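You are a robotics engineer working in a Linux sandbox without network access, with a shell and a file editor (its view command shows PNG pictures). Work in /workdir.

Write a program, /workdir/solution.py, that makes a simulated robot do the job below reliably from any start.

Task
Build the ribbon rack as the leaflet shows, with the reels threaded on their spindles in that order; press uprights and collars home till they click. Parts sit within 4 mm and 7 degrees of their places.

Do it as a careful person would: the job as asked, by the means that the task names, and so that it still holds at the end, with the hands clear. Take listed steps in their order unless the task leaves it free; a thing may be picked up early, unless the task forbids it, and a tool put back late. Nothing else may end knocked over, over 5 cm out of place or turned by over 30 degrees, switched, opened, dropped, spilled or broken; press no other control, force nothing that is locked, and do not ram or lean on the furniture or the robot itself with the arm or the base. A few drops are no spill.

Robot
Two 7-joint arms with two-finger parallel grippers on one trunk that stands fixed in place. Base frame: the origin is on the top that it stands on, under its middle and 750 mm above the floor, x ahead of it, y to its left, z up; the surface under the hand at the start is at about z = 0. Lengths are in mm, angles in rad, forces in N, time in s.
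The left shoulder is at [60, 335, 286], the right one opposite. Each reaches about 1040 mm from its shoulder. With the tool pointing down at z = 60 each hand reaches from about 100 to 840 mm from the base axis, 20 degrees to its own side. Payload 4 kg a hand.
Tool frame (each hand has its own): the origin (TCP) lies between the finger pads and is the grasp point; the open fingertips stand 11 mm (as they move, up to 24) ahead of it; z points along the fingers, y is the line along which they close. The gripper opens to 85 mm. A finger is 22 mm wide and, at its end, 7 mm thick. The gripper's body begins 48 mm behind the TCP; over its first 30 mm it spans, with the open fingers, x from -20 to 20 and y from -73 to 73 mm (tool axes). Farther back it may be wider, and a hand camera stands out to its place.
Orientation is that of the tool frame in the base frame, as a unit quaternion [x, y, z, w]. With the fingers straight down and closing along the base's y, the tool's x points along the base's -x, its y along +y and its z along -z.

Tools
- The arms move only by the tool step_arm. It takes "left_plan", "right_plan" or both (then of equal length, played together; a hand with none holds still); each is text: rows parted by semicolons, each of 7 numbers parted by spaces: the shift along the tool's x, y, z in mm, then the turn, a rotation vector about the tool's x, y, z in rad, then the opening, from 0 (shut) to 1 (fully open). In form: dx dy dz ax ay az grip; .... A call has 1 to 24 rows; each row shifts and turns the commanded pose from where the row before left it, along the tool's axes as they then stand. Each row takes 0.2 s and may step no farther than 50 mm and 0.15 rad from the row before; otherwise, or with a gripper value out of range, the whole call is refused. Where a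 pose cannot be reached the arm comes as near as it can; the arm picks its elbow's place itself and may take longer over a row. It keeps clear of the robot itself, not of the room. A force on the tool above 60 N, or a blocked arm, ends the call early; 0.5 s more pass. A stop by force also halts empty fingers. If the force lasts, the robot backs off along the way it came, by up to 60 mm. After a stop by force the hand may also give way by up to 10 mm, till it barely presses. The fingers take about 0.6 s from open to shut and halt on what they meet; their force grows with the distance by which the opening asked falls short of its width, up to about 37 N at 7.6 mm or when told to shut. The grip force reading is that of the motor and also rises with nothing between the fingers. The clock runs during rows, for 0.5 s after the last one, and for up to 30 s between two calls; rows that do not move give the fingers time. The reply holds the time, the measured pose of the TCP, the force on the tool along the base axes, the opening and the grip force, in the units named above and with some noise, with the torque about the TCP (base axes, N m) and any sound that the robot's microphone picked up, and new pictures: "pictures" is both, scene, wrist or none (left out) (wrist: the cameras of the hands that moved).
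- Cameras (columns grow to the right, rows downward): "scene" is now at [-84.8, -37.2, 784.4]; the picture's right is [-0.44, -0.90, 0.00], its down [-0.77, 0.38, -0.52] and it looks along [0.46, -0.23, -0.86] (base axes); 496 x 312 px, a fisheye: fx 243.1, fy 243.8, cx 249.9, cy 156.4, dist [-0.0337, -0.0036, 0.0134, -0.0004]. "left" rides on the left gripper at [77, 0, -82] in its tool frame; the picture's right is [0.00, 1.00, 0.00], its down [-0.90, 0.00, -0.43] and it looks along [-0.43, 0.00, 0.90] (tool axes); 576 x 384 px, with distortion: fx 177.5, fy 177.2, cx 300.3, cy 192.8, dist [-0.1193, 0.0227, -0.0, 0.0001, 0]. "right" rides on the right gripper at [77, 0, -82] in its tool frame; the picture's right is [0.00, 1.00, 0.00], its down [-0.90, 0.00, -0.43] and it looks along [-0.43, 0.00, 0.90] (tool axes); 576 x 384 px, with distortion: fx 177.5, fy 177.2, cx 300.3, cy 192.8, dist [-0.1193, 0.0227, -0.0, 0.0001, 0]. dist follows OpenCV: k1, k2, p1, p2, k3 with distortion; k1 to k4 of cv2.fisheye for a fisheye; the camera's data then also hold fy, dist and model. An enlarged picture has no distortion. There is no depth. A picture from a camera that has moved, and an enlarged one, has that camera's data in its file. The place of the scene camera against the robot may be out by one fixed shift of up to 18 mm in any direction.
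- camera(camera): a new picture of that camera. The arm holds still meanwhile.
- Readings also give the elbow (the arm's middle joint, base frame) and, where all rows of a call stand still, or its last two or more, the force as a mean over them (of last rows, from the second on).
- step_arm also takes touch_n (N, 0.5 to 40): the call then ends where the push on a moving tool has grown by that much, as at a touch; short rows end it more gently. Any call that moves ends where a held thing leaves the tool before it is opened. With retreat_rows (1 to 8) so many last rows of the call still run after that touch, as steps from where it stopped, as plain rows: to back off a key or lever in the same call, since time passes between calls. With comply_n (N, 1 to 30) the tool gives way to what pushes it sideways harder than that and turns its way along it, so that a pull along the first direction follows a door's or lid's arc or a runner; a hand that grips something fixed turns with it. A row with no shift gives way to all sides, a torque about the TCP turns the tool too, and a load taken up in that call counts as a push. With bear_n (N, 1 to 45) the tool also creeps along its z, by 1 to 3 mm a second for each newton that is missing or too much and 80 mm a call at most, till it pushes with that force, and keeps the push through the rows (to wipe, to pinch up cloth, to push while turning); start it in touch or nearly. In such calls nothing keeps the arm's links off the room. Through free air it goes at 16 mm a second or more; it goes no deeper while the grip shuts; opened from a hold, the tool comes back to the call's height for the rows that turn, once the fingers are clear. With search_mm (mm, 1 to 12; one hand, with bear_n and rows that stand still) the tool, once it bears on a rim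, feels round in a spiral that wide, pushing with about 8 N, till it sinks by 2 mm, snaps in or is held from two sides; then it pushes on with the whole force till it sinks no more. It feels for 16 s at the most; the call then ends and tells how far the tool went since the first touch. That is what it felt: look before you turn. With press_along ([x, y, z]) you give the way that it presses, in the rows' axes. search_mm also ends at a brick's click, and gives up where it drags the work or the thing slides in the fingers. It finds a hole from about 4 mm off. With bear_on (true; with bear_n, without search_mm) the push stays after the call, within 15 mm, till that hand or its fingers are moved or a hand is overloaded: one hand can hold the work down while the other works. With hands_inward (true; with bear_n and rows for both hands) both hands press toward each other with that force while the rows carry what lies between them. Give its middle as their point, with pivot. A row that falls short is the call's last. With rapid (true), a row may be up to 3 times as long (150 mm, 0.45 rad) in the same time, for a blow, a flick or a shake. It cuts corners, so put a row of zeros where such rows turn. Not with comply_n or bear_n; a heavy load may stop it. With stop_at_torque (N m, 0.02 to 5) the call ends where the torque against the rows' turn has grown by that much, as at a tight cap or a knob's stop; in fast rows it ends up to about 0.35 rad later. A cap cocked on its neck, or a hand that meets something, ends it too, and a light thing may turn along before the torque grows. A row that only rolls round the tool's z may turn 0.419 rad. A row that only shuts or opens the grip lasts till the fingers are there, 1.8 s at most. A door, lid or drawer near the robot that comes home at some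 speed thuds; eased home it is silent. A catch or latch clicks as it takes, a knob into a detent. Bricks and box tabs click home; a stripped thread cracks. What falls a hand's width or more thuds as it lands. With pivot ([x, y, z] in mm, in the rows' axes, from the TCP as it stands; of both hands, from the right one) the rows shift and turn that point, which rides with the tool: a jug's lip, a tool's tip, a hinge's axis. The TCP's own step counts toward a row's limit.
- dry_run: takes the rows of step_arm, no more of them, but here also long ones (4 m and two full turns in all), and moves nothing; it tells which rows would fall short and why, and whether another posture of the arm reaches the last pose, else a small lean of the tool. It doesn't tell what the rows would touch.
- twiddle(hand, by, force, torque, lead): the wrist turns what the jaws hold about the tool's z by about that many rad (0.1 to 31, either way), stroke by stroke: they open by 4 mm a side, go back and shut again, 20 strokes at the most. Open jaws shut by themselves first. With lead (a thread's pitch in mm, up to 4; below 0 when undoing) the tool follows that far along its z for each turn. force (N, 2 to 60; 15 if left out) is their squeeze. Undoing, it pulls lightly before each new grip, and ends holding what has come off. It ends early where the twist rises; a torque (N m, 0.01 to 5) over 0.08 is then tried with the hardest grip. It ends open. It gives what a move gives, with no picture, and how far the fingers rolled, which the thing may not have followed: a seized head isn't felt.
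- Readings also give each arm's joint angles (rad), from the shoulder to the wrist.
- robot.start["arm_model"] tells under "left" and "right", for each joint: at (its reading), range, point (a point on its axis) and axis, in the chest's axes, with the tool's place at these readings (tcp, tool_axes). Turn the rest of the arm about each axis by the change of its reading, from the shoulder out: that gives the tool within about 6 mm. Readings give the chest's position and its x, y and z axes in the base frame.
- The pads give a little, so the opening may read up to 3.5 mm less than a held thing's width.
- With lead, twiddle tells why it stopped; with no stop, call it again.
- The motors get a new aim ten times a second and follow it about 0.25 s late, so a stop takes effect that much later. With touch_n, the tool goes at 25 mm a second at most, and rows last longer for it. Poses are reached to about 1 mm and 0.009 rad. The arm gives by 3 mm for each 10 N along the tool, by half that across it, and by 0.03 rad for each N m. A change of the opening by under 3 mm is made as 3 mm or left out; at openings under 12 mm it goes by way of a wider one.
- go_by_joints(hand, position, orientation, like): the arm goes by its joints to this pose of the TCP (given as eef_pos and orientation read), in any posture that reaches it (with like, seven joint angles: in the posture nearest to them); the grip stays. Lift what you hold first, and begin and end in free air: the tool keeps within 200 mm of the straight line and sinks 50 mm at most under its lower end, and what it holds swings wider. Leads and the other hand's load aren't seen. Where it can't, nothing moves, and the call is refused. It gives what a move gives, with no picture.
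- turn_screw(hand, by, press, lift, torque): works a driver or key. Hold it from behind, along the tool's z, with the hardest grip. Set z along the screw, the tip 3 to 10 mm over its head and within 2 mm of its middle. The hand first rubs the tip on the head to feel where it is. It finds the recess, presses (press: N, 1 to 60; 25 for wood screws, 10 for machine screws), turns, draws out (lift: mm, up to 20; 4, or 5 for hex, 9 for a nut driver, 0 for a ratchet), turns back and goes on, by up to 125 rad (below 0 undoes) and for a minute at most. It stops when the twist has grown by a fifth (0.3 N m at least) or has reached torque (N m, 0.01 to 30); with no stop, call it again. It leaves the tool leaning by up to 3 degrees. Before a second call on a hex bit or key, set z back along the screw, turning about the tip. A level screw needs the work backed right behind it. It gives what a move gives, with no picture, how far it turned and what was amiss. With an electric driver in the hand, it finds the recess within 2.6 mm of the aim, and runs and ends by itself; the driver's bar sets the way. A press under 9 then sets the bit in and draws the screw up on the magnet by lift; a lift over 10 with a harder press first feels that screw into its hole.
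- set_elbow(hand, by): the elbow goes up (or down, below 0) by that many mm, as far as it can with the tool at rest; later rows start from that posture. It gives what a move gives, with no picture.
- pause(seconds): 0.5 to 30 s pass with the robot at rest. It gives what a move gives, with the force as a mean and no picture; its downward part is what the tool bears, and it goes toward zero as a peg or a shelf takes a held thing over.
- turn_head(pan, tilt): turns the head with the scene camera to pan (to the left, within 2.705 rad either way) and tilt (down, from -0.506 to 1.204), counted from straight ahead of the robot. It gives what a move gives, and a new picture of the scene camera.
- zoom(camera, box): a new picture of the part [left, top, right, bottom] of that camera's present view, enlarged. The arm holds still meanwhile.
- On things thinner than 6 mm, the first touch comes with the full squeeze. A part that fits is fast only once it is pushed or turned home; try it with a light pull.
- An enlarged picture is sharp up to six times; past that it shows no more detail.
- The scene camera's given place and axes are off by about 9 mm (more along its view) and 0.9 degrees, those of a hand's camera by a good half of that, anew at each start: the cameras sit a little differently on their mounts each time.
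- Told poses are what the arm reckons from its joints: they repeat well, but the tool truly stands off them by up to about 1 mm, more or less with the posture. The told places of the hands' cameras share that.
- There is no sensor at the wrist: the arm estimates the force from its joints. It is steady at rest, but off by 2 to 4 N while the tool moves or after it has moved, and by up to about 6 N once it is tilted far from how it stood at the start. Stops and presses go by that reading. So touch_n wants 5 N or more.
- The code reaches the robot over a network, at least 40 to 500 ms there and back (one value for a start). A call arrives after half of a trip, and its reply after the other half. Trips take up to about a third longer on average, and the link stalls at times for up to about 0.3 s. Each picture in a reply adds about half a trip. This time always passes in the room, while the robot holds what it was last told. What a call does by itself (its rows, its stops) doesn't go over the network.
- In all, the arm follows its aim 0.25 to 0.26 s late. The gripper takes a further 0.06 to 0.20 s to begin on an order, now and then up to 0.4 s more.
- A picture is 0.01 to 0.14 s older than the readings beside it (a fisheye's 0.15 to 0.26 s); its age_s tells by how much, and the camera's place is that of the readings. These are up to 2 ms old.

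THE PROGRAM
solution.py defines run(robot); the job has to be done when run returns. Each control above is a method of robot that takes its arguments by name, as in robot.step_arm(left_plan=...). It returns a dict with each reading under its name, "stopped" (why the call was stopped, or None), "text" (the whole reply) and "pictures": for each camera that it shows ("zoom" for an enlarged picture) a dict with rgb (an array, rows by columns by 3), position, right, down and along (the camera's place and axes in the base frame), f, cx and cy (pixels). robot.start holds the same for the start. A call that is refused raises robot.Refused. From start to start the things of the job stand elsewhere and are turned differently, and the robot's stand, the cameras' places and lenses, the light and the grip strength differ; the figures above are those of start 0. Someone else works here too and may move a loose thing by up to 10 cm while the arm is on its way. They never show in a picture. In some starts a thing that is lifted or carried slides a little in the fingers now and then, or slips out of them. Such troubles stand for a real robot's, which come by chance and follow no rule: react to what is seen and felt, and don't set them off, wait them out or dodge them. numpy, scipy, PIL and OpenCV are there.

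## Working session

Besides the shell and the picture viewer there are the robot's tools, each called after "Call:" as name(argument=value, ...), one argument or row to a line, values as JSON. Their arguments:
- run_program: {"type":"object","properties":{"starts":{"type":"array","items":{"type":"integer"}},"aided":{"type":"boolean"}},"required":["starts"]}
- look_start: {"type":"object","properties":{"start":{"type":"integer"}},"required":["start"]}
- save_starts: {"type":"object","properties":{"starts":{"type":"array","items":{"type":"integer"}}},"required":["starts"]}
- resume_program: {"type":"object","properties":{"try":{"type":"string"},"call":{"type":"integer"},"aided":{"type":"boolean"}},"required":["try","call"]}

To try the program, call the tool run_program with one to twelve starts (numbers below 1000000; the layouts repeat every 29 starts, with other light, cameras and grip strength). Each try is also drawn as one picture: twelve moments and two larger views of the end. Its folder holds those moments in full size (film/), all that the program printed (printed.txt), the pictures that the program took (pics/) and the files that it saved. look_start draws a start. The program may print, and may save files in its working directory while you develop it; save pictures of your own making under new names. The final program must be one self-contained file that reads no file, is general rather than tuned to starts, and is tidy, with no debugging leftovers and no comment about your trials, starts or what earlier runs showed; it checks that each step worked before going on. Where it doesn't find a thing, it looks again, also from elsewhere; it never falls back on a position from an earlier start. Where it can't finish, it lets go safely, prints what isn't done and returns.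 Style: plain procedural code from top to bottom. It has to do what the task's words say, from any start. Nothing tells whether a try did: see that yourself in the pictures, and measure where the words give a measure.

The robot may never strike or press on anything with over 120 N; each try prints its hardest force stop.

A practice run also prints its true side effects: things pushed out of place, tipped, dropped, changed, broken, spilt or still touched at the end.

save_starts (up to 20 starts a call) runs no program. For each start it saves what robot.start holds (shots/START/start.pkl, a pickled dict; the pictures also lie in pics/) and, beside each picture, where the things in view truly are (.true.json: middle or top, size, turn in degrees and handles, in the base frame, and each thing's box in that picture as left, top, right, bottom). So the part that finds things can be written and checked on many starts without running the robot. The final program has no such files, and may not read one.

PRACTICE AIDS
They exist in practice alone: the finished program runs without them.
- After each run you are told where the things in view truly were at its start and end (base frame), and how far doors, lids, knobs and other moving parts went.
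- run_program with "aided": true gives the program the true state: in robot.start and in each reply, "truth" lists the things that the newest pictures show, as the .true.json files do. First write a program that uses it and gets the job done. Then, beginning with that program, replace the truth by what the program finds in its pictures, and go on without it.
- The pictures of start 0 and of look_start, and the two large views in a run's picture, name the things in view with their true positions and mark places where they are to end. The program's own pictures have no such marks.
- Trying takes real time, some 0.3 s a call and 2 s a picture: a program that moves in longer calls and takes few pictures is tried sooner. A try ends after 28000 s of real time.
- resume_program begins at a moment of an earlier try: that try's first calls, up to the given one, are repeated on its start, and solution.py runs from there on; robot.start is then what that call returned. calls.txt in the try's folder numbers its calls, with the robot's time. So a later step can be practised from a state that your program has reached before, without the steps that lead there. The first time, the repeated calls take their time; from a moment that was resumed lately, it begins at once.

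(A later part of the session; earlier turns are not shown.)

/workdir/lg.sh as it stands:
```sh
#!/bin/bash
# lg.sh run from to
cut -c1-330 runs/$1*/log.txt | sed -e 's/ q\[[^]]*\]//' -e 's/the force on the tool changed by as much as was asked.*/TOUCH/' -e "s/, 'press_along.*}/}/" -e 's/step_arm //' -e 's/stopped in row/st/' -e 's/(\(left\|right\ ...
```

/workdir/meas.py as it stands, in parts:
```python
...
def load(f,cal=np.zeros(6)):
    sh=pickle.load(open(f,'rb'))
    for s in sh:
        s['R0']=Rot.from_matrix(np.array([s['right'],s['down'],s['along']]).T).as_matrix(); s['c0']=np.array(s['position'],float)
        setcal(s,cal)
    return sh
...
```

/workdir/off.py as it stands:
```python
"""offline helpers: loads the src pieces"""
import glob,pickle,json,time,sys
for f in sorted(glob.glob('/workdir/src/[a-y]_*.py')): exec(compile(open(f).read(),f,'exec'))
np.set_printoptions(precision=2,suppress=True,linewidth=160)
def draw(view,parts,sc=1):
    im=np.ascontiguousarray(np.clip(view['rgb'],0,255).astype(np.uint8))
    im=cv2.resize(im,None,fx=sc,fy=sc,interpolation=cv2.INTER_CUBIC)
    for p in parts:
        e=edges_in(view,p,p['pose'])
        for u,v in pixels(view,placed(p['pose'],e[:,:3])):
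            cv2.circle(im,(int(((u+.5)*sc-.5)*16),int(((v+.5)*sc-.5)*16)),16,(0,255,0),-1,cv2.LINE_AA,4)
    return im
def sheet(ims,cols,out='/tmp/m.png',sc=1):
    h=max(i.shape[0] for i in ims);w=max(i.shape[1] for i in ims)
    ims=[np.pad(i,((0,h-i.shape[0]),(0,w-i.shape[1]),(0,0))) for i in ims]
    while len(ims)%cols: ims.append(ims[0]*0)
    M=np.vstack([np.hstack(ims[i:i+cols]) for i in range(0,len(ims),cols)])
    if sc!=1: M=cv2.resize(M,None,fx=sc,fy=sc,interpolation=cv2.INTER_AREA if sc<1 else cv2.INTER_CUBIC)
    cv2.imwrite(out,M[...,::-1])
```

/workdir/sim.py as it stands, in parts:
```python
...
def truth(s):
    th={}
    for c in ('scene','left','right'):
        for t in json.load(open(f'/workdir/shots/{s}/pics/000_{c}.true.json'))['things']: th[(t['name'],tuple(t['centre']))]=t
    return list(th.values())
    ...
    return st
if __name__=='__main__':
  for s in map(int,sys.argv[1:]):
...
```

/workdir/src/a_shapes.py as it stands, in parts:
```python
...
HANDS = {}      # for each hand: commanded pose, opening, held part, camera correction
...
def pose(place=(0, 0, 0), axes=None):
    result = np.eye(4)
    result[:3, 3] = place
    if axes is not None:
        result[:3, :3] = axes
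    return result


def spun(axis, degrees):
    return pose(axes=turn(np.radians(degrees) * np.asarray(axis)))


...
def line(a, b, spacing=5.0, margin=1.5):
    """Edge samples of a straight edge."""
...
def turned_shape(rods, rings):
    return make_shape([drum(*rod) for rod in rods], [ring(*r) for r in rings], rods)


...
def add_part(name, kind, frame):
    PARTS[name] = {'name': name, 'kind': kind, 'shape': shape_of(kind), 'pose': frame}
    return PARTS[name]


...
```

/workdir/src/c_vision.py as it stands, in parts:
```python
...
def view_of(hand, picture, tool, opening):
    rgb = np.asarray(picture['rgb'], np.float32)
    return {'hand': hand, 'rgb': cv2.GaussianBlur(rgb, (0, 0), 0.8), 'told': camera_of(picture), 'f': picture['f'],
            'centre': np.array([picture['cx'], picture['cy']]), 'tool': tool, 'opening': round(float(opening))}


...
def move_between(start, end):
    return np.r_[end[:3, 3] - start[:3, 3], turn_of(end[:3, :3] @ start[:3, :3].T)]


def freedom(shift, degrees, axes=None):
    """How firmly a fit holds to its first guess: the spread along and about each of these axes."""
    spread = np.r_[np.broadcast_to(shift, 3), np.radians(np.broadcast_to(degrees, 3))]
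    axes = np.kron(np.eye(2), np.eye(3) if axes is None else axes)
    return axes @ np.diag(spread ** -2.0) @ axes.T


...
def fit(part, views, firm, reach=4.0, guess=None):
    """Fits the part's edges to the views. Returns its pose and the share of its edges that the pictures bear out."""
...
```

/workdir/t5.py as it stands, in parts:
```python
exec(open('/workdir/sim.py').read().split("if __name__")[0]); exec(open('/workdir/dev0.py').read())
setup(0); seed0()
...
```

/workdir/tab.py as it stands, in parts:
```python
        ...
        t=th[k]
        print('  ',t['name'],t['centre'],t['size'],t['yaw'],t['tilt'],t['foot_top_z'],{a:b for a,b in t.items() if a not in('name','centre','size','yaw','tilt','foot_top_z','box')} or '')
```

View /tmp/m.png

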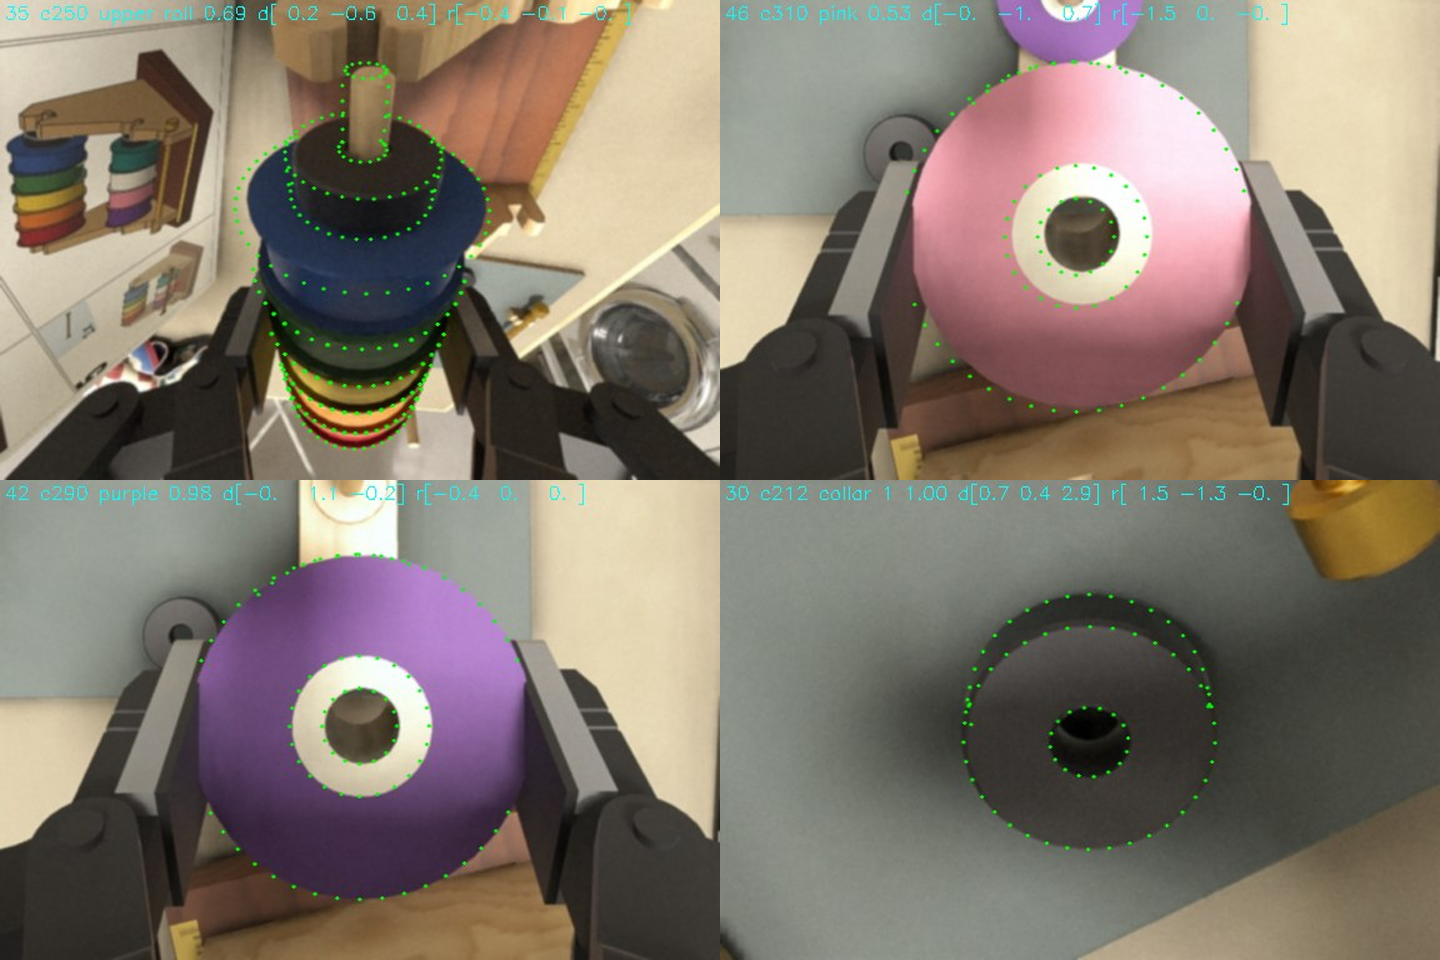

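```bash
cd /workdir && cat > t6.py <<'E'
exec(open('/workdir/off.py').read())
k=pickle.load(open('runs/015_start0/cp_load.pkl','rb'))
for h,s in k['HANDS'].items(): HANDS[h]=s; print(h, move_between(np.eye(4),s['correction']))
fs=sorted(glob.glob('runs/015_start0/pics/*_zoom.json'))
for f in fs:
    j=json.load(open(f))
    if abs(j['position'][0]-608)<90 and abs(j['position'][1]+401)<90 and j['position'][2]<200: print(f,j['position']); F=f
j=json.load(open(F)); j['rgb']=cv2.imread(F[:-4]+'png')[...,::-1]
v=view_of('right',j,pose((0,0,2000)),40)
for r in (15.2,15.4,15.6,15.8,16.0):
  for h in (4.8,):
    p=add_part('c','collar',pose((608.5,-401,13))); p['shape']=turned_shape(((r, -5, 5),), [(q, z, n) for z in (-5, 5) for q, n in ((r, 36), (h, 16))])
    a=fit(p,[v],freedom((10,10,0.01),(0.01,0.01,1)),2); b=fit(p,[v],freedom((10,10,10),(3,3,1)),2)
    print(r,a[0][:3,3],a[1],b[0][:3,3],b[0][:3,2],b[1])
E
python3 t6.py; ./lg.sh 015 58 88
```

```text
left [-3.49 -1.26  1.83  0.    0.    0.  ]
right [-3.34 -2.76  6.25 -0.   -0.   -0.  ]
runs/015_start0/pics/252_zoom.json [646.9, -334.4, 185.0]
15.2 [ 608.12 -401.71   13.  ] 0.8388307690620422 [ 609.37 -399.42   18.63] [-0.02 -0.04  1.  ] 0.9962549805641174
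15.4 [ 608.1  -402.01   13.  ] 0.8265511393547058 [ 609.02 -400.14   16.97] [-0.03 -0.04  1.  ] 0.9984744191169739
15.6 [ 608.15 -402.09   13.  ] 0.9725183248519897 [ 608.62 -400.89   15.2 ] [-0.03 -0.04  1.  ] 0.9988987445831299
15.8 [ 608.13 -401.83   13.  ] 0.9933639168739319 [ 608.23 -401.66   13.41] [-0.03 -0.04  1.  ] 0.9985427856445312
16.0 [ 608.09 -402.04   13.  ] 0.8875468373298645 [ 607.84 -402.43   11.59] [-0.03 -0.05  1.  ] 0.9989967346191406
[58 t133.5] fit 3 c58 upright 2 0.89 d[ 0.6 -0.7  0.7] r[0.  0.  0.1] at [ 483.6 -405.7   21.7]
  59 right 2r  t135.2 p[465.8, -406.1, 122.8] e[ 0.2 -0.4  0.1] F[-0.3, -1.1, 0.5] w23.9 
  60 right 12r {'touch_n': 6.0} t138.3 p[466.0, -405.8, 87.2] e[ 0.4 -0.1 -0.5] F[-0.7, -1.1, 1.0] w23.9 
  61 right 3r  t139.9 p[466.2, -405.7, 87.6] e[ 0.6  0.  -0.1] F[-0.7, -0.9, 1.5] w12.0 
  62 right 6r  t141.9 p[465.5, -405.8, 117.4] e[-0.1 -0.1 -0.3] F[1.0, -1.6, 0.3] w12.0 
  63 right 16r  t146.0 p[457.0, -248.6, 268.1] e[-1.3  0.2  0.4] F[-0.6, -2.1, -0.8] w12.0 
  64 right 15r  t149.8 p[448.6, -112.8, 112.1] e[-3.4 -1.4  0.5] F[0.7, -1.1, -0.2] w12.0 
  65 right 1r  t150.7 p[452.3, -111.0, 111.2] e[ 0.3  0.4 -0.4] F[-0.4, -2.1, -0.1] w12.0 
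[66 t150.7] fit 4 c66 upright 2 0.78 d[-1.1 -0.2  0.1] r[-0.1  0.5  0. ] at [ 468.6 -107.3   45.3]
[67 t150.7] fit 5 c67 base 0.87 d[-6.9  3.1 -0.2] r[ 0.  -0.   0.3] at [448.3 -40.   -0.5]
  68 right 1r  t152.8 p[446.9, -108.8, 111.1] e[ 1.  -0.6 -0. ] F[-0.3, -1.9, -0.6] w12.0 
  69 right 1r  t153.8 p[445.5, -107.9, 111.3] e[-0.4  0.3  0.2] F[0.5, -1.0, -2.0] w12.0 
  70 right 8r {'touch_n': 6} t156.3 p[445.8, -107.5, 91.6] e[-0.1  0.7  2.5] F[-0.4, 0.6, 0.1] w12.0 st 8 : TOUCH
  71 right 3r  t157.7 p[445.7, -107.3, 91.4] e[-0.2  0.9  3.8] F[-2.6, -0.5, 8.1] w12.0 
  72 right 3r  t159.1 p[445.8, -107.2, 91.4] e[-0.1  1.   7.8] F[-3.9, -1.5, 14.1] w12.0 
  73 right 3r  t160.4 p[445.8, -107.0, 91.3] e[-0.1  1.2 11.7] F[-6.0, -2.8, 22.4] w12.0 
  74 right 2r  t161.6 p[445.9, -107.2, 91.6] e[0.  1.  0.3] F[-0.4, 0.4, 0.2] w12.0 
  75 right 3r  t163.2 p[445.9, -107.2, 91.5] e[0.  1.  0.2] F[-0.3, 0.8, -0.4] w17.2 
  76 right 2r  t164.4 p[445.6, -107.8, 114.2] e[-0.3  0.4  0.9] F[-0.3, -1.8, 1.2] w17.2 
  77 right 2r  t165.6 p[446.1, -107.7, 143.7] e[0.2 0.5 0.4] F[0.1, -2.1, 0.5] w17.2 
  78 right 3r  t167.3 p[446.1, -107.7, 143.5] e[0.2 0.5 0.2] F[-0.9, -2.0, 0.4] w0.0 
  79 right 2r  t168.7 p[475.0, -100.0, 130.2] e[-0.3  1.5  0.1] F[-1.5, -1.8, 0.9] w0.0 
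  80 right 1r  t169.7 p[475.6, -102.0, 129.8] e[ 0.3 -0.5 -0.3] F[-1.7, -2.3, -0.1] w0.0 
  81 right 10r {'touch_n': 6.0} t172.7 p[476.2, -101.7, 107.0] e[ 0.9 -0.2  4.9] F[0.3, -1.5, 1.8] w0.0 st 10 : TOUCH
  82 right 3r  t174.0 p[477.0, -101.4, 106.8] e[1.7 0.1 3.8] F[0.4, -0.9, 7.8] w0.0 
  83 right 3r  t175.4 p[477.1, -101.2, 106.7] e[1.8 0.3 7.7] F[-1.9, -1.9, 15.2] w0.0 
  84 right 3r  t176.8 p[477.3, -101.0, 106.6] e[ 2.   0.5 11.6] F[-3.9, -3.0, 23.1] w0.0 
  85 right 3r  t178.2 p[476.4, -101.8, 105.7] e[ 1.1 -0.3 14.7] F[-4.7, -5.3, 29.3] w0.0 heard: snap
  86 right 3r  t179.5 p[475.4, -102.2, 105.9] e[ 0.1 -0.7  0.2] F[2.0, -0.8, 2.1] w0.0 
  87 right 2r  t180.7 p[475.2, -101.7, 135.3] e[-0.1 -0.2  0.2] F[-0.5, -1.7, -0.8] w0.0 
  88 right 3r  t185.3 p[475.2, -101.6, 134.9] e[-0.1 -0.1 -0.2] F[-0.4, -1.5, -0.8] w22.1 
```

```bash
cd /workdir && ./lg.sh 015 41 56; ./lg.sh 015 219 240; ./lg.sh 015 258 276
```

```text
  41 right 18r  t89.5 p[442.3, -154.6, 267.7] e[-0.9 -0.2  0.1] F[-0.2, -1.5, 1.0] w12.0 
  42 right 17r  t93.8 p[421.4, 17.6, 112.4] e[-1.8  0.   0.4] F[0.4, -0.4, 0.5] w12.0 
  43 right 1r  t94.8 p[423.2, 16.3, 112.5] e[ 0.  -1.3  0.5] F[-0.2, 0.3, -0.4] w12.0 
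[44 t94.8] fit 1 c44 upright 1 0.84 d[ 0.3  0.1 -0.5] r[ 0.  -0.2  0. ] at [441.6  20.2  46.1]
[45 t94.8] fit 2 c45 base 0.95 d[ 0.3 -0.4 -0.3] r[ 0.1 -0.   0.1] at [455.3 -43.1  -0.3]
  46 right 1r  t96.8 p[423.1, 16.5, 113.3] e[-0.1 -0.5  0.9] F[-0.9, -0.1, 0.9] w12.0 
  47 right 1r  t97.8 p[423.3, 16.5, 111.3] e[ 0.1 -0.5 -1.1] F[-1.0, -1.3, -0.5] w12.0 
  48 right 8r {'touch_n': 6} t99.7 p[423.3, 16.9, 103.5] e[ 0.1 -0.1 13.1] F[-0.9, -2.1, 1.4] w12.0 st 6 : TOUCH
  49 right 3r {'bear_n': 9, 'search_mm': 4} t118.1 p[417.5, 18.6, 90.6] e[ -5.7   1.6 -12.9] F[2.0, -7.1, 9.4] w12.0 the right tool went since the first touch: [-5.8, 1.2, -1.7]
  50 right 3r  t119.5 p[418.6, 18.0, 89.7] e[ 1.1 -0.6  7.8] F[2.4, -9.9, 15.5] w12.0 heard: snap
  51 right 2r  t120.7 p[416.2, 21.0, 89.7] e[-1.3  2.4  0. ] F[0.6, -3.4, 2.3] w12.0 
  52 right 3r  t122.5 p[414.7, 22.8, 89.6] e[-2.8  4.2 -0.1] F[-0.5, -1.7, 1.3] w17.2 
  53 right 2r  t123.6 p[414.8, 22.7, 112.1] e[-2.7  4.1  0.4] F[-0.8, -1.6, -0.5] w17.2 
  54 right 3r  t125.3 p[414.8, 22.9, 111.9] e[-2.7  4.3  0.2] F[-0.7, -1.5, -0.5] w23.9 
  55 right 14r  t128.9 p[438.0, -170.0, 182.0] e[-1.1  4.   0. ] F[0.1, -1.5, 0.1] w23.9 
  56 right 14r  t132.5 p[466.1, -400.3, 157.1] e[1.1 4.7 0.1] F[-0.4, -1.4, 0.7] w23.9 
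[219 t499.8] fit 31 c219 collar 1 0.93 d[ 0.2  0.2 -1.5] r[-0.2  0.1 -0. ] at [ 458.8 -308.2  166.3]
[220 t499.8] fit 32 c220 spindle 1 0.97 d[2.6 5.  1.3] r[ 3.2 -0.7 -1.5] at [ 481.1 -270.6    6.3]
[220 t499.8] fit 33 c220 spindle 1 1.00 d[4.2 8.2 3.8] r[ 4.1 -1.2 -1.6] at [ 482.8 -267.5    8.8]
  221 right 2r  t502.1 p[478.7, -277.7, 192.1] e[-0.1  0.9  0.3] F[-0.1, -1.1, 1.2] w31.3 
  222 right 1r  t503.1 p[479.3, -279.4, 192.3] e[ 0.5 -0.8  0.5] F[0.0, -1.7, 0.1] w31.3 
  223 right 12r {'touch_n': 6} t504.8 p[479.5, -278.8, 185.9] e[ 0.  -2.2 28. ] F[-0.6, -2.2, 0.5] w30.9 st 5 : TOUCH
  224 right 3r {'bear_n': 9, 'search_mm': 4} t510.0 p[481.3, -277.1, 180.0] e[ 2.4  1.2 -5.9] F[-1.3, -0.2, 0.9] w30.9 the right tool went since the first touch: [1.5, 1.7, -5.6] st 3 (right
  225 right 8r {'touch_n': 6.0} t512.6 p[481.4, -277.5, 162.2] e[ 0.1 -0.4  4.3] F[0.5, -1.2, 2.2] w30.9 st 8 : TOUCH
  226 right 3r  t514.0 p[481.5, -276.8, 161.4] e[0.2 0.3 3.2] F[-0.5, -1.9, 9.4] w30.9 
  227 right 3r  t515.4 p[482.1, -276.5, 161.5] e[0.8 0.6 7.3] F[-1.0, -1.9, 15.0] w30.9 
  228 right 3r  t516.8 p[483.4, -275.6, 160.7] e[ 2.1  1.5 10.5] F[-1.8, -2.3, 22.2] w30.4 
  229 right 2r  t518.0 p[481.1, -276.6, 161.3] e[-0.2  0.5  0.6] F[1.1, -2.4, 1.8] w30.4 
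  230 right 3r  t519.6 p[480.8, -277.4, 160.2] e[-0.5 -0.3 -0.5] F[1.4, -1.2, 0.9] w36.3 
  231 right 3r  t520.9 p[480.0, -279.2, 194.0] e[-0.6 -0.1 -0.6] F[-0.9, -1.6, 1.0] w36.3 
  232 right 2r  t522.1 p[480.2, -279.2, 225.0] e[-0.4 -0.1  0.4] F[-0.2, -2.2, 0.3] w36.3 
  233 right 3r  t523.9 p[480.3, -279.3, 224.6] e[-0.3 -0.2 -0. ] F[-0.4, -2.1, 0.1] w11.5 
  234 right 2r  t525.1 p[479.2, -276.4, 190.0] e[-0.4  0.4 -0.8] F[-0.4, -0.1, 0.9] w11.5 
  235 right 10r {'touch_n': 6.0} t528.1 p[480.3, -276.0, 167.3] e[0.7 0.8 4.5] F[-0.1, -1.9, 2.5] w11.5 st 10 : TOUCH
  236 right 3r  t529.5 p[480.1, -276.1, 167.1] e[0.5 0.7 3.8] F[-0.8, -1.9, 9.3] w11.5 
  237 right 3r  t530.9 p[480.7, -275.9, 166.9] e[1.1 0.9 7.6] F[-1.2, -1.4, 16.6] w11.5 
  238 right 3r  t532.3 p[481.0, -275.7, 166.1] e[ 1.4  1.1 10.8] F[-2.5, -1.1, 23.9] w11.5 heard: snap
  239 right 2r  t533.5 p[479.3, -277.3, 166.3] e[-0.3 -0.5  0.2] F[-0.5, -0.8, 2.7] w11.5 
  240 right 2r  t534.6 p[478.6, -276.7, 196.1] e[-1.   0.1  0.3] F[-0.6, -2.0, 2.0] w11.5 
[240 t534.6] checkpoint load
  258 right 24r  t581.0 p[422.1, -165.7, 210.2] e[ 0.1  0.3 -0.2] F[-1.1, -1.5, 0.0] w22.5 
  259 right 24r  t586.6 p[444.4, -274.5, 107.2] e[ 0.   1.2 -0.6] F[-2.7, 0.3, -0.6] w22.5 
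  260 right 1r  t587.6 p[445.1, -276.2, 108.5] e[ 0.7 -0.5  0.7] F[-2.4, -0.9, -0.6] w22.5 
[261 t587.6] fit 37 c261 spindle 2 0.90 d[-0.1 -0.2  0.4] r[-0.2  0.2  0. ] at [ 479.5 -215.1    8.8]
[261 t587.6] fit 38 c261 spindle 2 0.89 d[-0.3 -0.6  0.5] r[-0.5  0.3  0. ] at [ 479.3 -215.4    8.9]
  262 right 2r  t589.3 p[458.8, -251.3, 88.6] e[-0.  -0.5 -0. ] F[-1.7, -2.2, -1.1] w22.5 
  263 right 12r {'touch_n': 6.0} t592.5 p[472.9, -227.2, 68.7] e[-0.1 -1.   0.5] F[-3.0, -1.3, -0.7] w22.5 
  264 right 3r  t594.3 p[472.8, -227.3, 68.7] e[-0.2 -1.1  0.5] F[-3.0, -1.1, -0.7] w10.1 
  265 right 6r  t596.3 p[473.1, -226.9, 98.4] e[ 0.1 -0.7  0.2] F[-3.1, -1.1, -2.6] w10.1 
  266 right 4r  t598.0 p[473.4, -287.7, 94.3] e[ 0.4 -1.6  0.6] F[-2.2, -2.0, -0.4] w10.1 
  267 right 1r  t599.0 p[473.3, -285.0, 93.3] e[ 0.3  1.1 -0.4] F[-3.4, 0.0, 0.8] w10.1 
[268 t599.0] fit 39 c268 spindle 2 0.87 d[ 1.   1.9 -0.2] r[ 0.3 -0.2  0. ] at [ 481.  -271.8   34. ]
[269 t599.0] fit 40 c269 tray 1.00 d[-0.3 -0.1  0.1] r[-0.  -0.  -0.1] at [ 539.3 -309.9   -0.4]
  270 right 1r  t601.0 p[472.4, -287.5, 93.3] e[ 0.5  0.2 -0.8] F[-2.5, -0.5, 1.0] w10.1 
  271 right 1r  t602.0 p[471.8, -286.6, 94.4] e[-0.1  1.1  0.3] F[-2.3, -1.5, -0.5] w10.1 
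  272 right 9r {'touch_n': 6} t604.6 p[472.3, -286.6, 68.6] e[0.4 1.1 0.5] F[-1.7, -1.5, -0.3] w10.1 
  273 right 3r  t606.2 p[472.3, -286.6, 68.5] e[0.4 1.1 0.4] F[-1.8, -1.4, -1.0] w14.5 
  274 right 3r  t607.5 p[472.0, -286.6, 94.3] e[0.1 1.1 0.2] F[-3.6, -0.9, -1.5] w14.5 
  275 right 17r  t612.0 p[467.4, -312.7, 345.7] e[-1.   0.1  0.7] F[-1.7, -0.3, 0.0] w14.5 
  276 right 17r  t616.2 p[452.8, -418.9, 345.0] e[-1.   0.6  0. ] F[-1.4, -0.7, 0.1] w14.5 
```

```bash
cd /workdir && cat > t7.py <<'E'
exec(open('/workdir/sim.py').read().split("if __name__")[0])
im=np.full((4*330,5*280,3),255,np.uint8)
for s in range(20):
    T=truth(s); ox,oy=(s%5)*280,(s//5)*330
    P=lambda p:(int(ox+140-p[1]*0.2),int(oy+250-p[0]*0.3)) if 0 else (int(ox+140-p[1]*0.25),int(oy+260-p[0]*0.25))
    cv2.putText(im,str(s),(ox+5,oy+60),0,0.6,(0,0,0),1)
    for y in (335,-335): cv2.circle(im,P((60,y)),10,(0,0,0),1)
    out=[]
    for t in T:
        c=np.array(t['centre']);R=spun(Z,t['yaw']);n=t['name']
        if 'reel' in n and 'spindle' not in n: cv2.circle(im,P(c),7,(255,0,0) if 'narrow' in n else (0,0,255),1)
        elif 'collar' in n: cv2.circle(im,P(c),4,(0,0,0),-1)
        elif 'spindle' in n:
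            if t['tilt']<20: cv2.circle(im,P(c),4,(0,140,255),-1)
            else: d=R[:3,1]*75; cv2.line(im,P(c-d),P(c+d),(0,140,255),2); out.append(('sp',t['centre'],t['tilt']))
        else:
            w,h=t['size'][:2]; q=[P(c+R[:3,:3]@(a*w/2,b*h/2,0)) for a,b in ((1,1),(1,-1),(-1,-1),(-1,1))]
            cv2.polylines(im,[np.array(q)],True,(0,120,0),1)
            if 'bar' in n: out.append(('bar',t['centre'],t['foot_top_z']))
    print(s,out)
cv2.imwrite('/tmp/m.png',im[30:])
E
python3 t7.py | sed 's/\.0//g'
```

```text
0 [('sp', [561, -292, 19], 95), ('bar', [650, -310, 24], [16, 32])]
1 [('sp', [601, -211, 18], 97), ('bar', [596, -323, 16], [8, 23])]
2 [('bar', [638, -388, 14], [0, 27])]
3 [('bar', [686, -295, 12], [0, 24])]
4 [('sp', [407, -461, 11], 95), ('bar', [606, -334, 19], [8, 30])]
5 [('sp', [548, -268, 19], 95), ('bar', [690, -320, 8], [0, 15])]
6 [('sp', [694, -426, 15], 99), ('bar', [650, -410, 24], [16, 32])]
7 [('sp', [595, -422, 19], 95), ('bar', [650, -360, 24], [16, 32])]
8 [('sp', [594, -390, 14], 92), ('bar', [442, -457, 8], [0, 15])]
9 [('sp', [701, -370, 13], 101), ('bar', [653, -449, 13], [2, 24])]
10 [('sp', [500, -213, 30], 90), ('bar', [644, -395, 13], [3, 24])]
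11 [('sp', [601, -400, 14], 92), ('bar', [679, -113, 24], [16, 32])]
12 [('sp', [695, -340, 15], 99), ('bar', [580, -407, 19], [0, 38])]
13 [('sp', [626, -377, 19], 95), ('bar', [608, -447, 12], [0, 24])]
14 [('sp', [426, -463, 20], 86), ('bar', [652, -384, 13], [2, 24])]
15 [('sp', [597, -317, 19], 95), ('bar', [709, -373, 8], [0, 15])]
16 [('sp', [510, -215, 29], 85), ('bar', [676, -360, 12], [-3, 27])]
17 [('sp', [591, -373, 18], 96), ('bar', [650, -310, 24], [16, 32])]
18 [('sp', [609, -331, 19], 95), ('sp', [505, -220, 30], 90), ('bar', [689, -354, 12], [0, 24])]
19 [('sp', [448, -459, 14], 92), ('bar', [625, -354, 16], [8, 23])]
```

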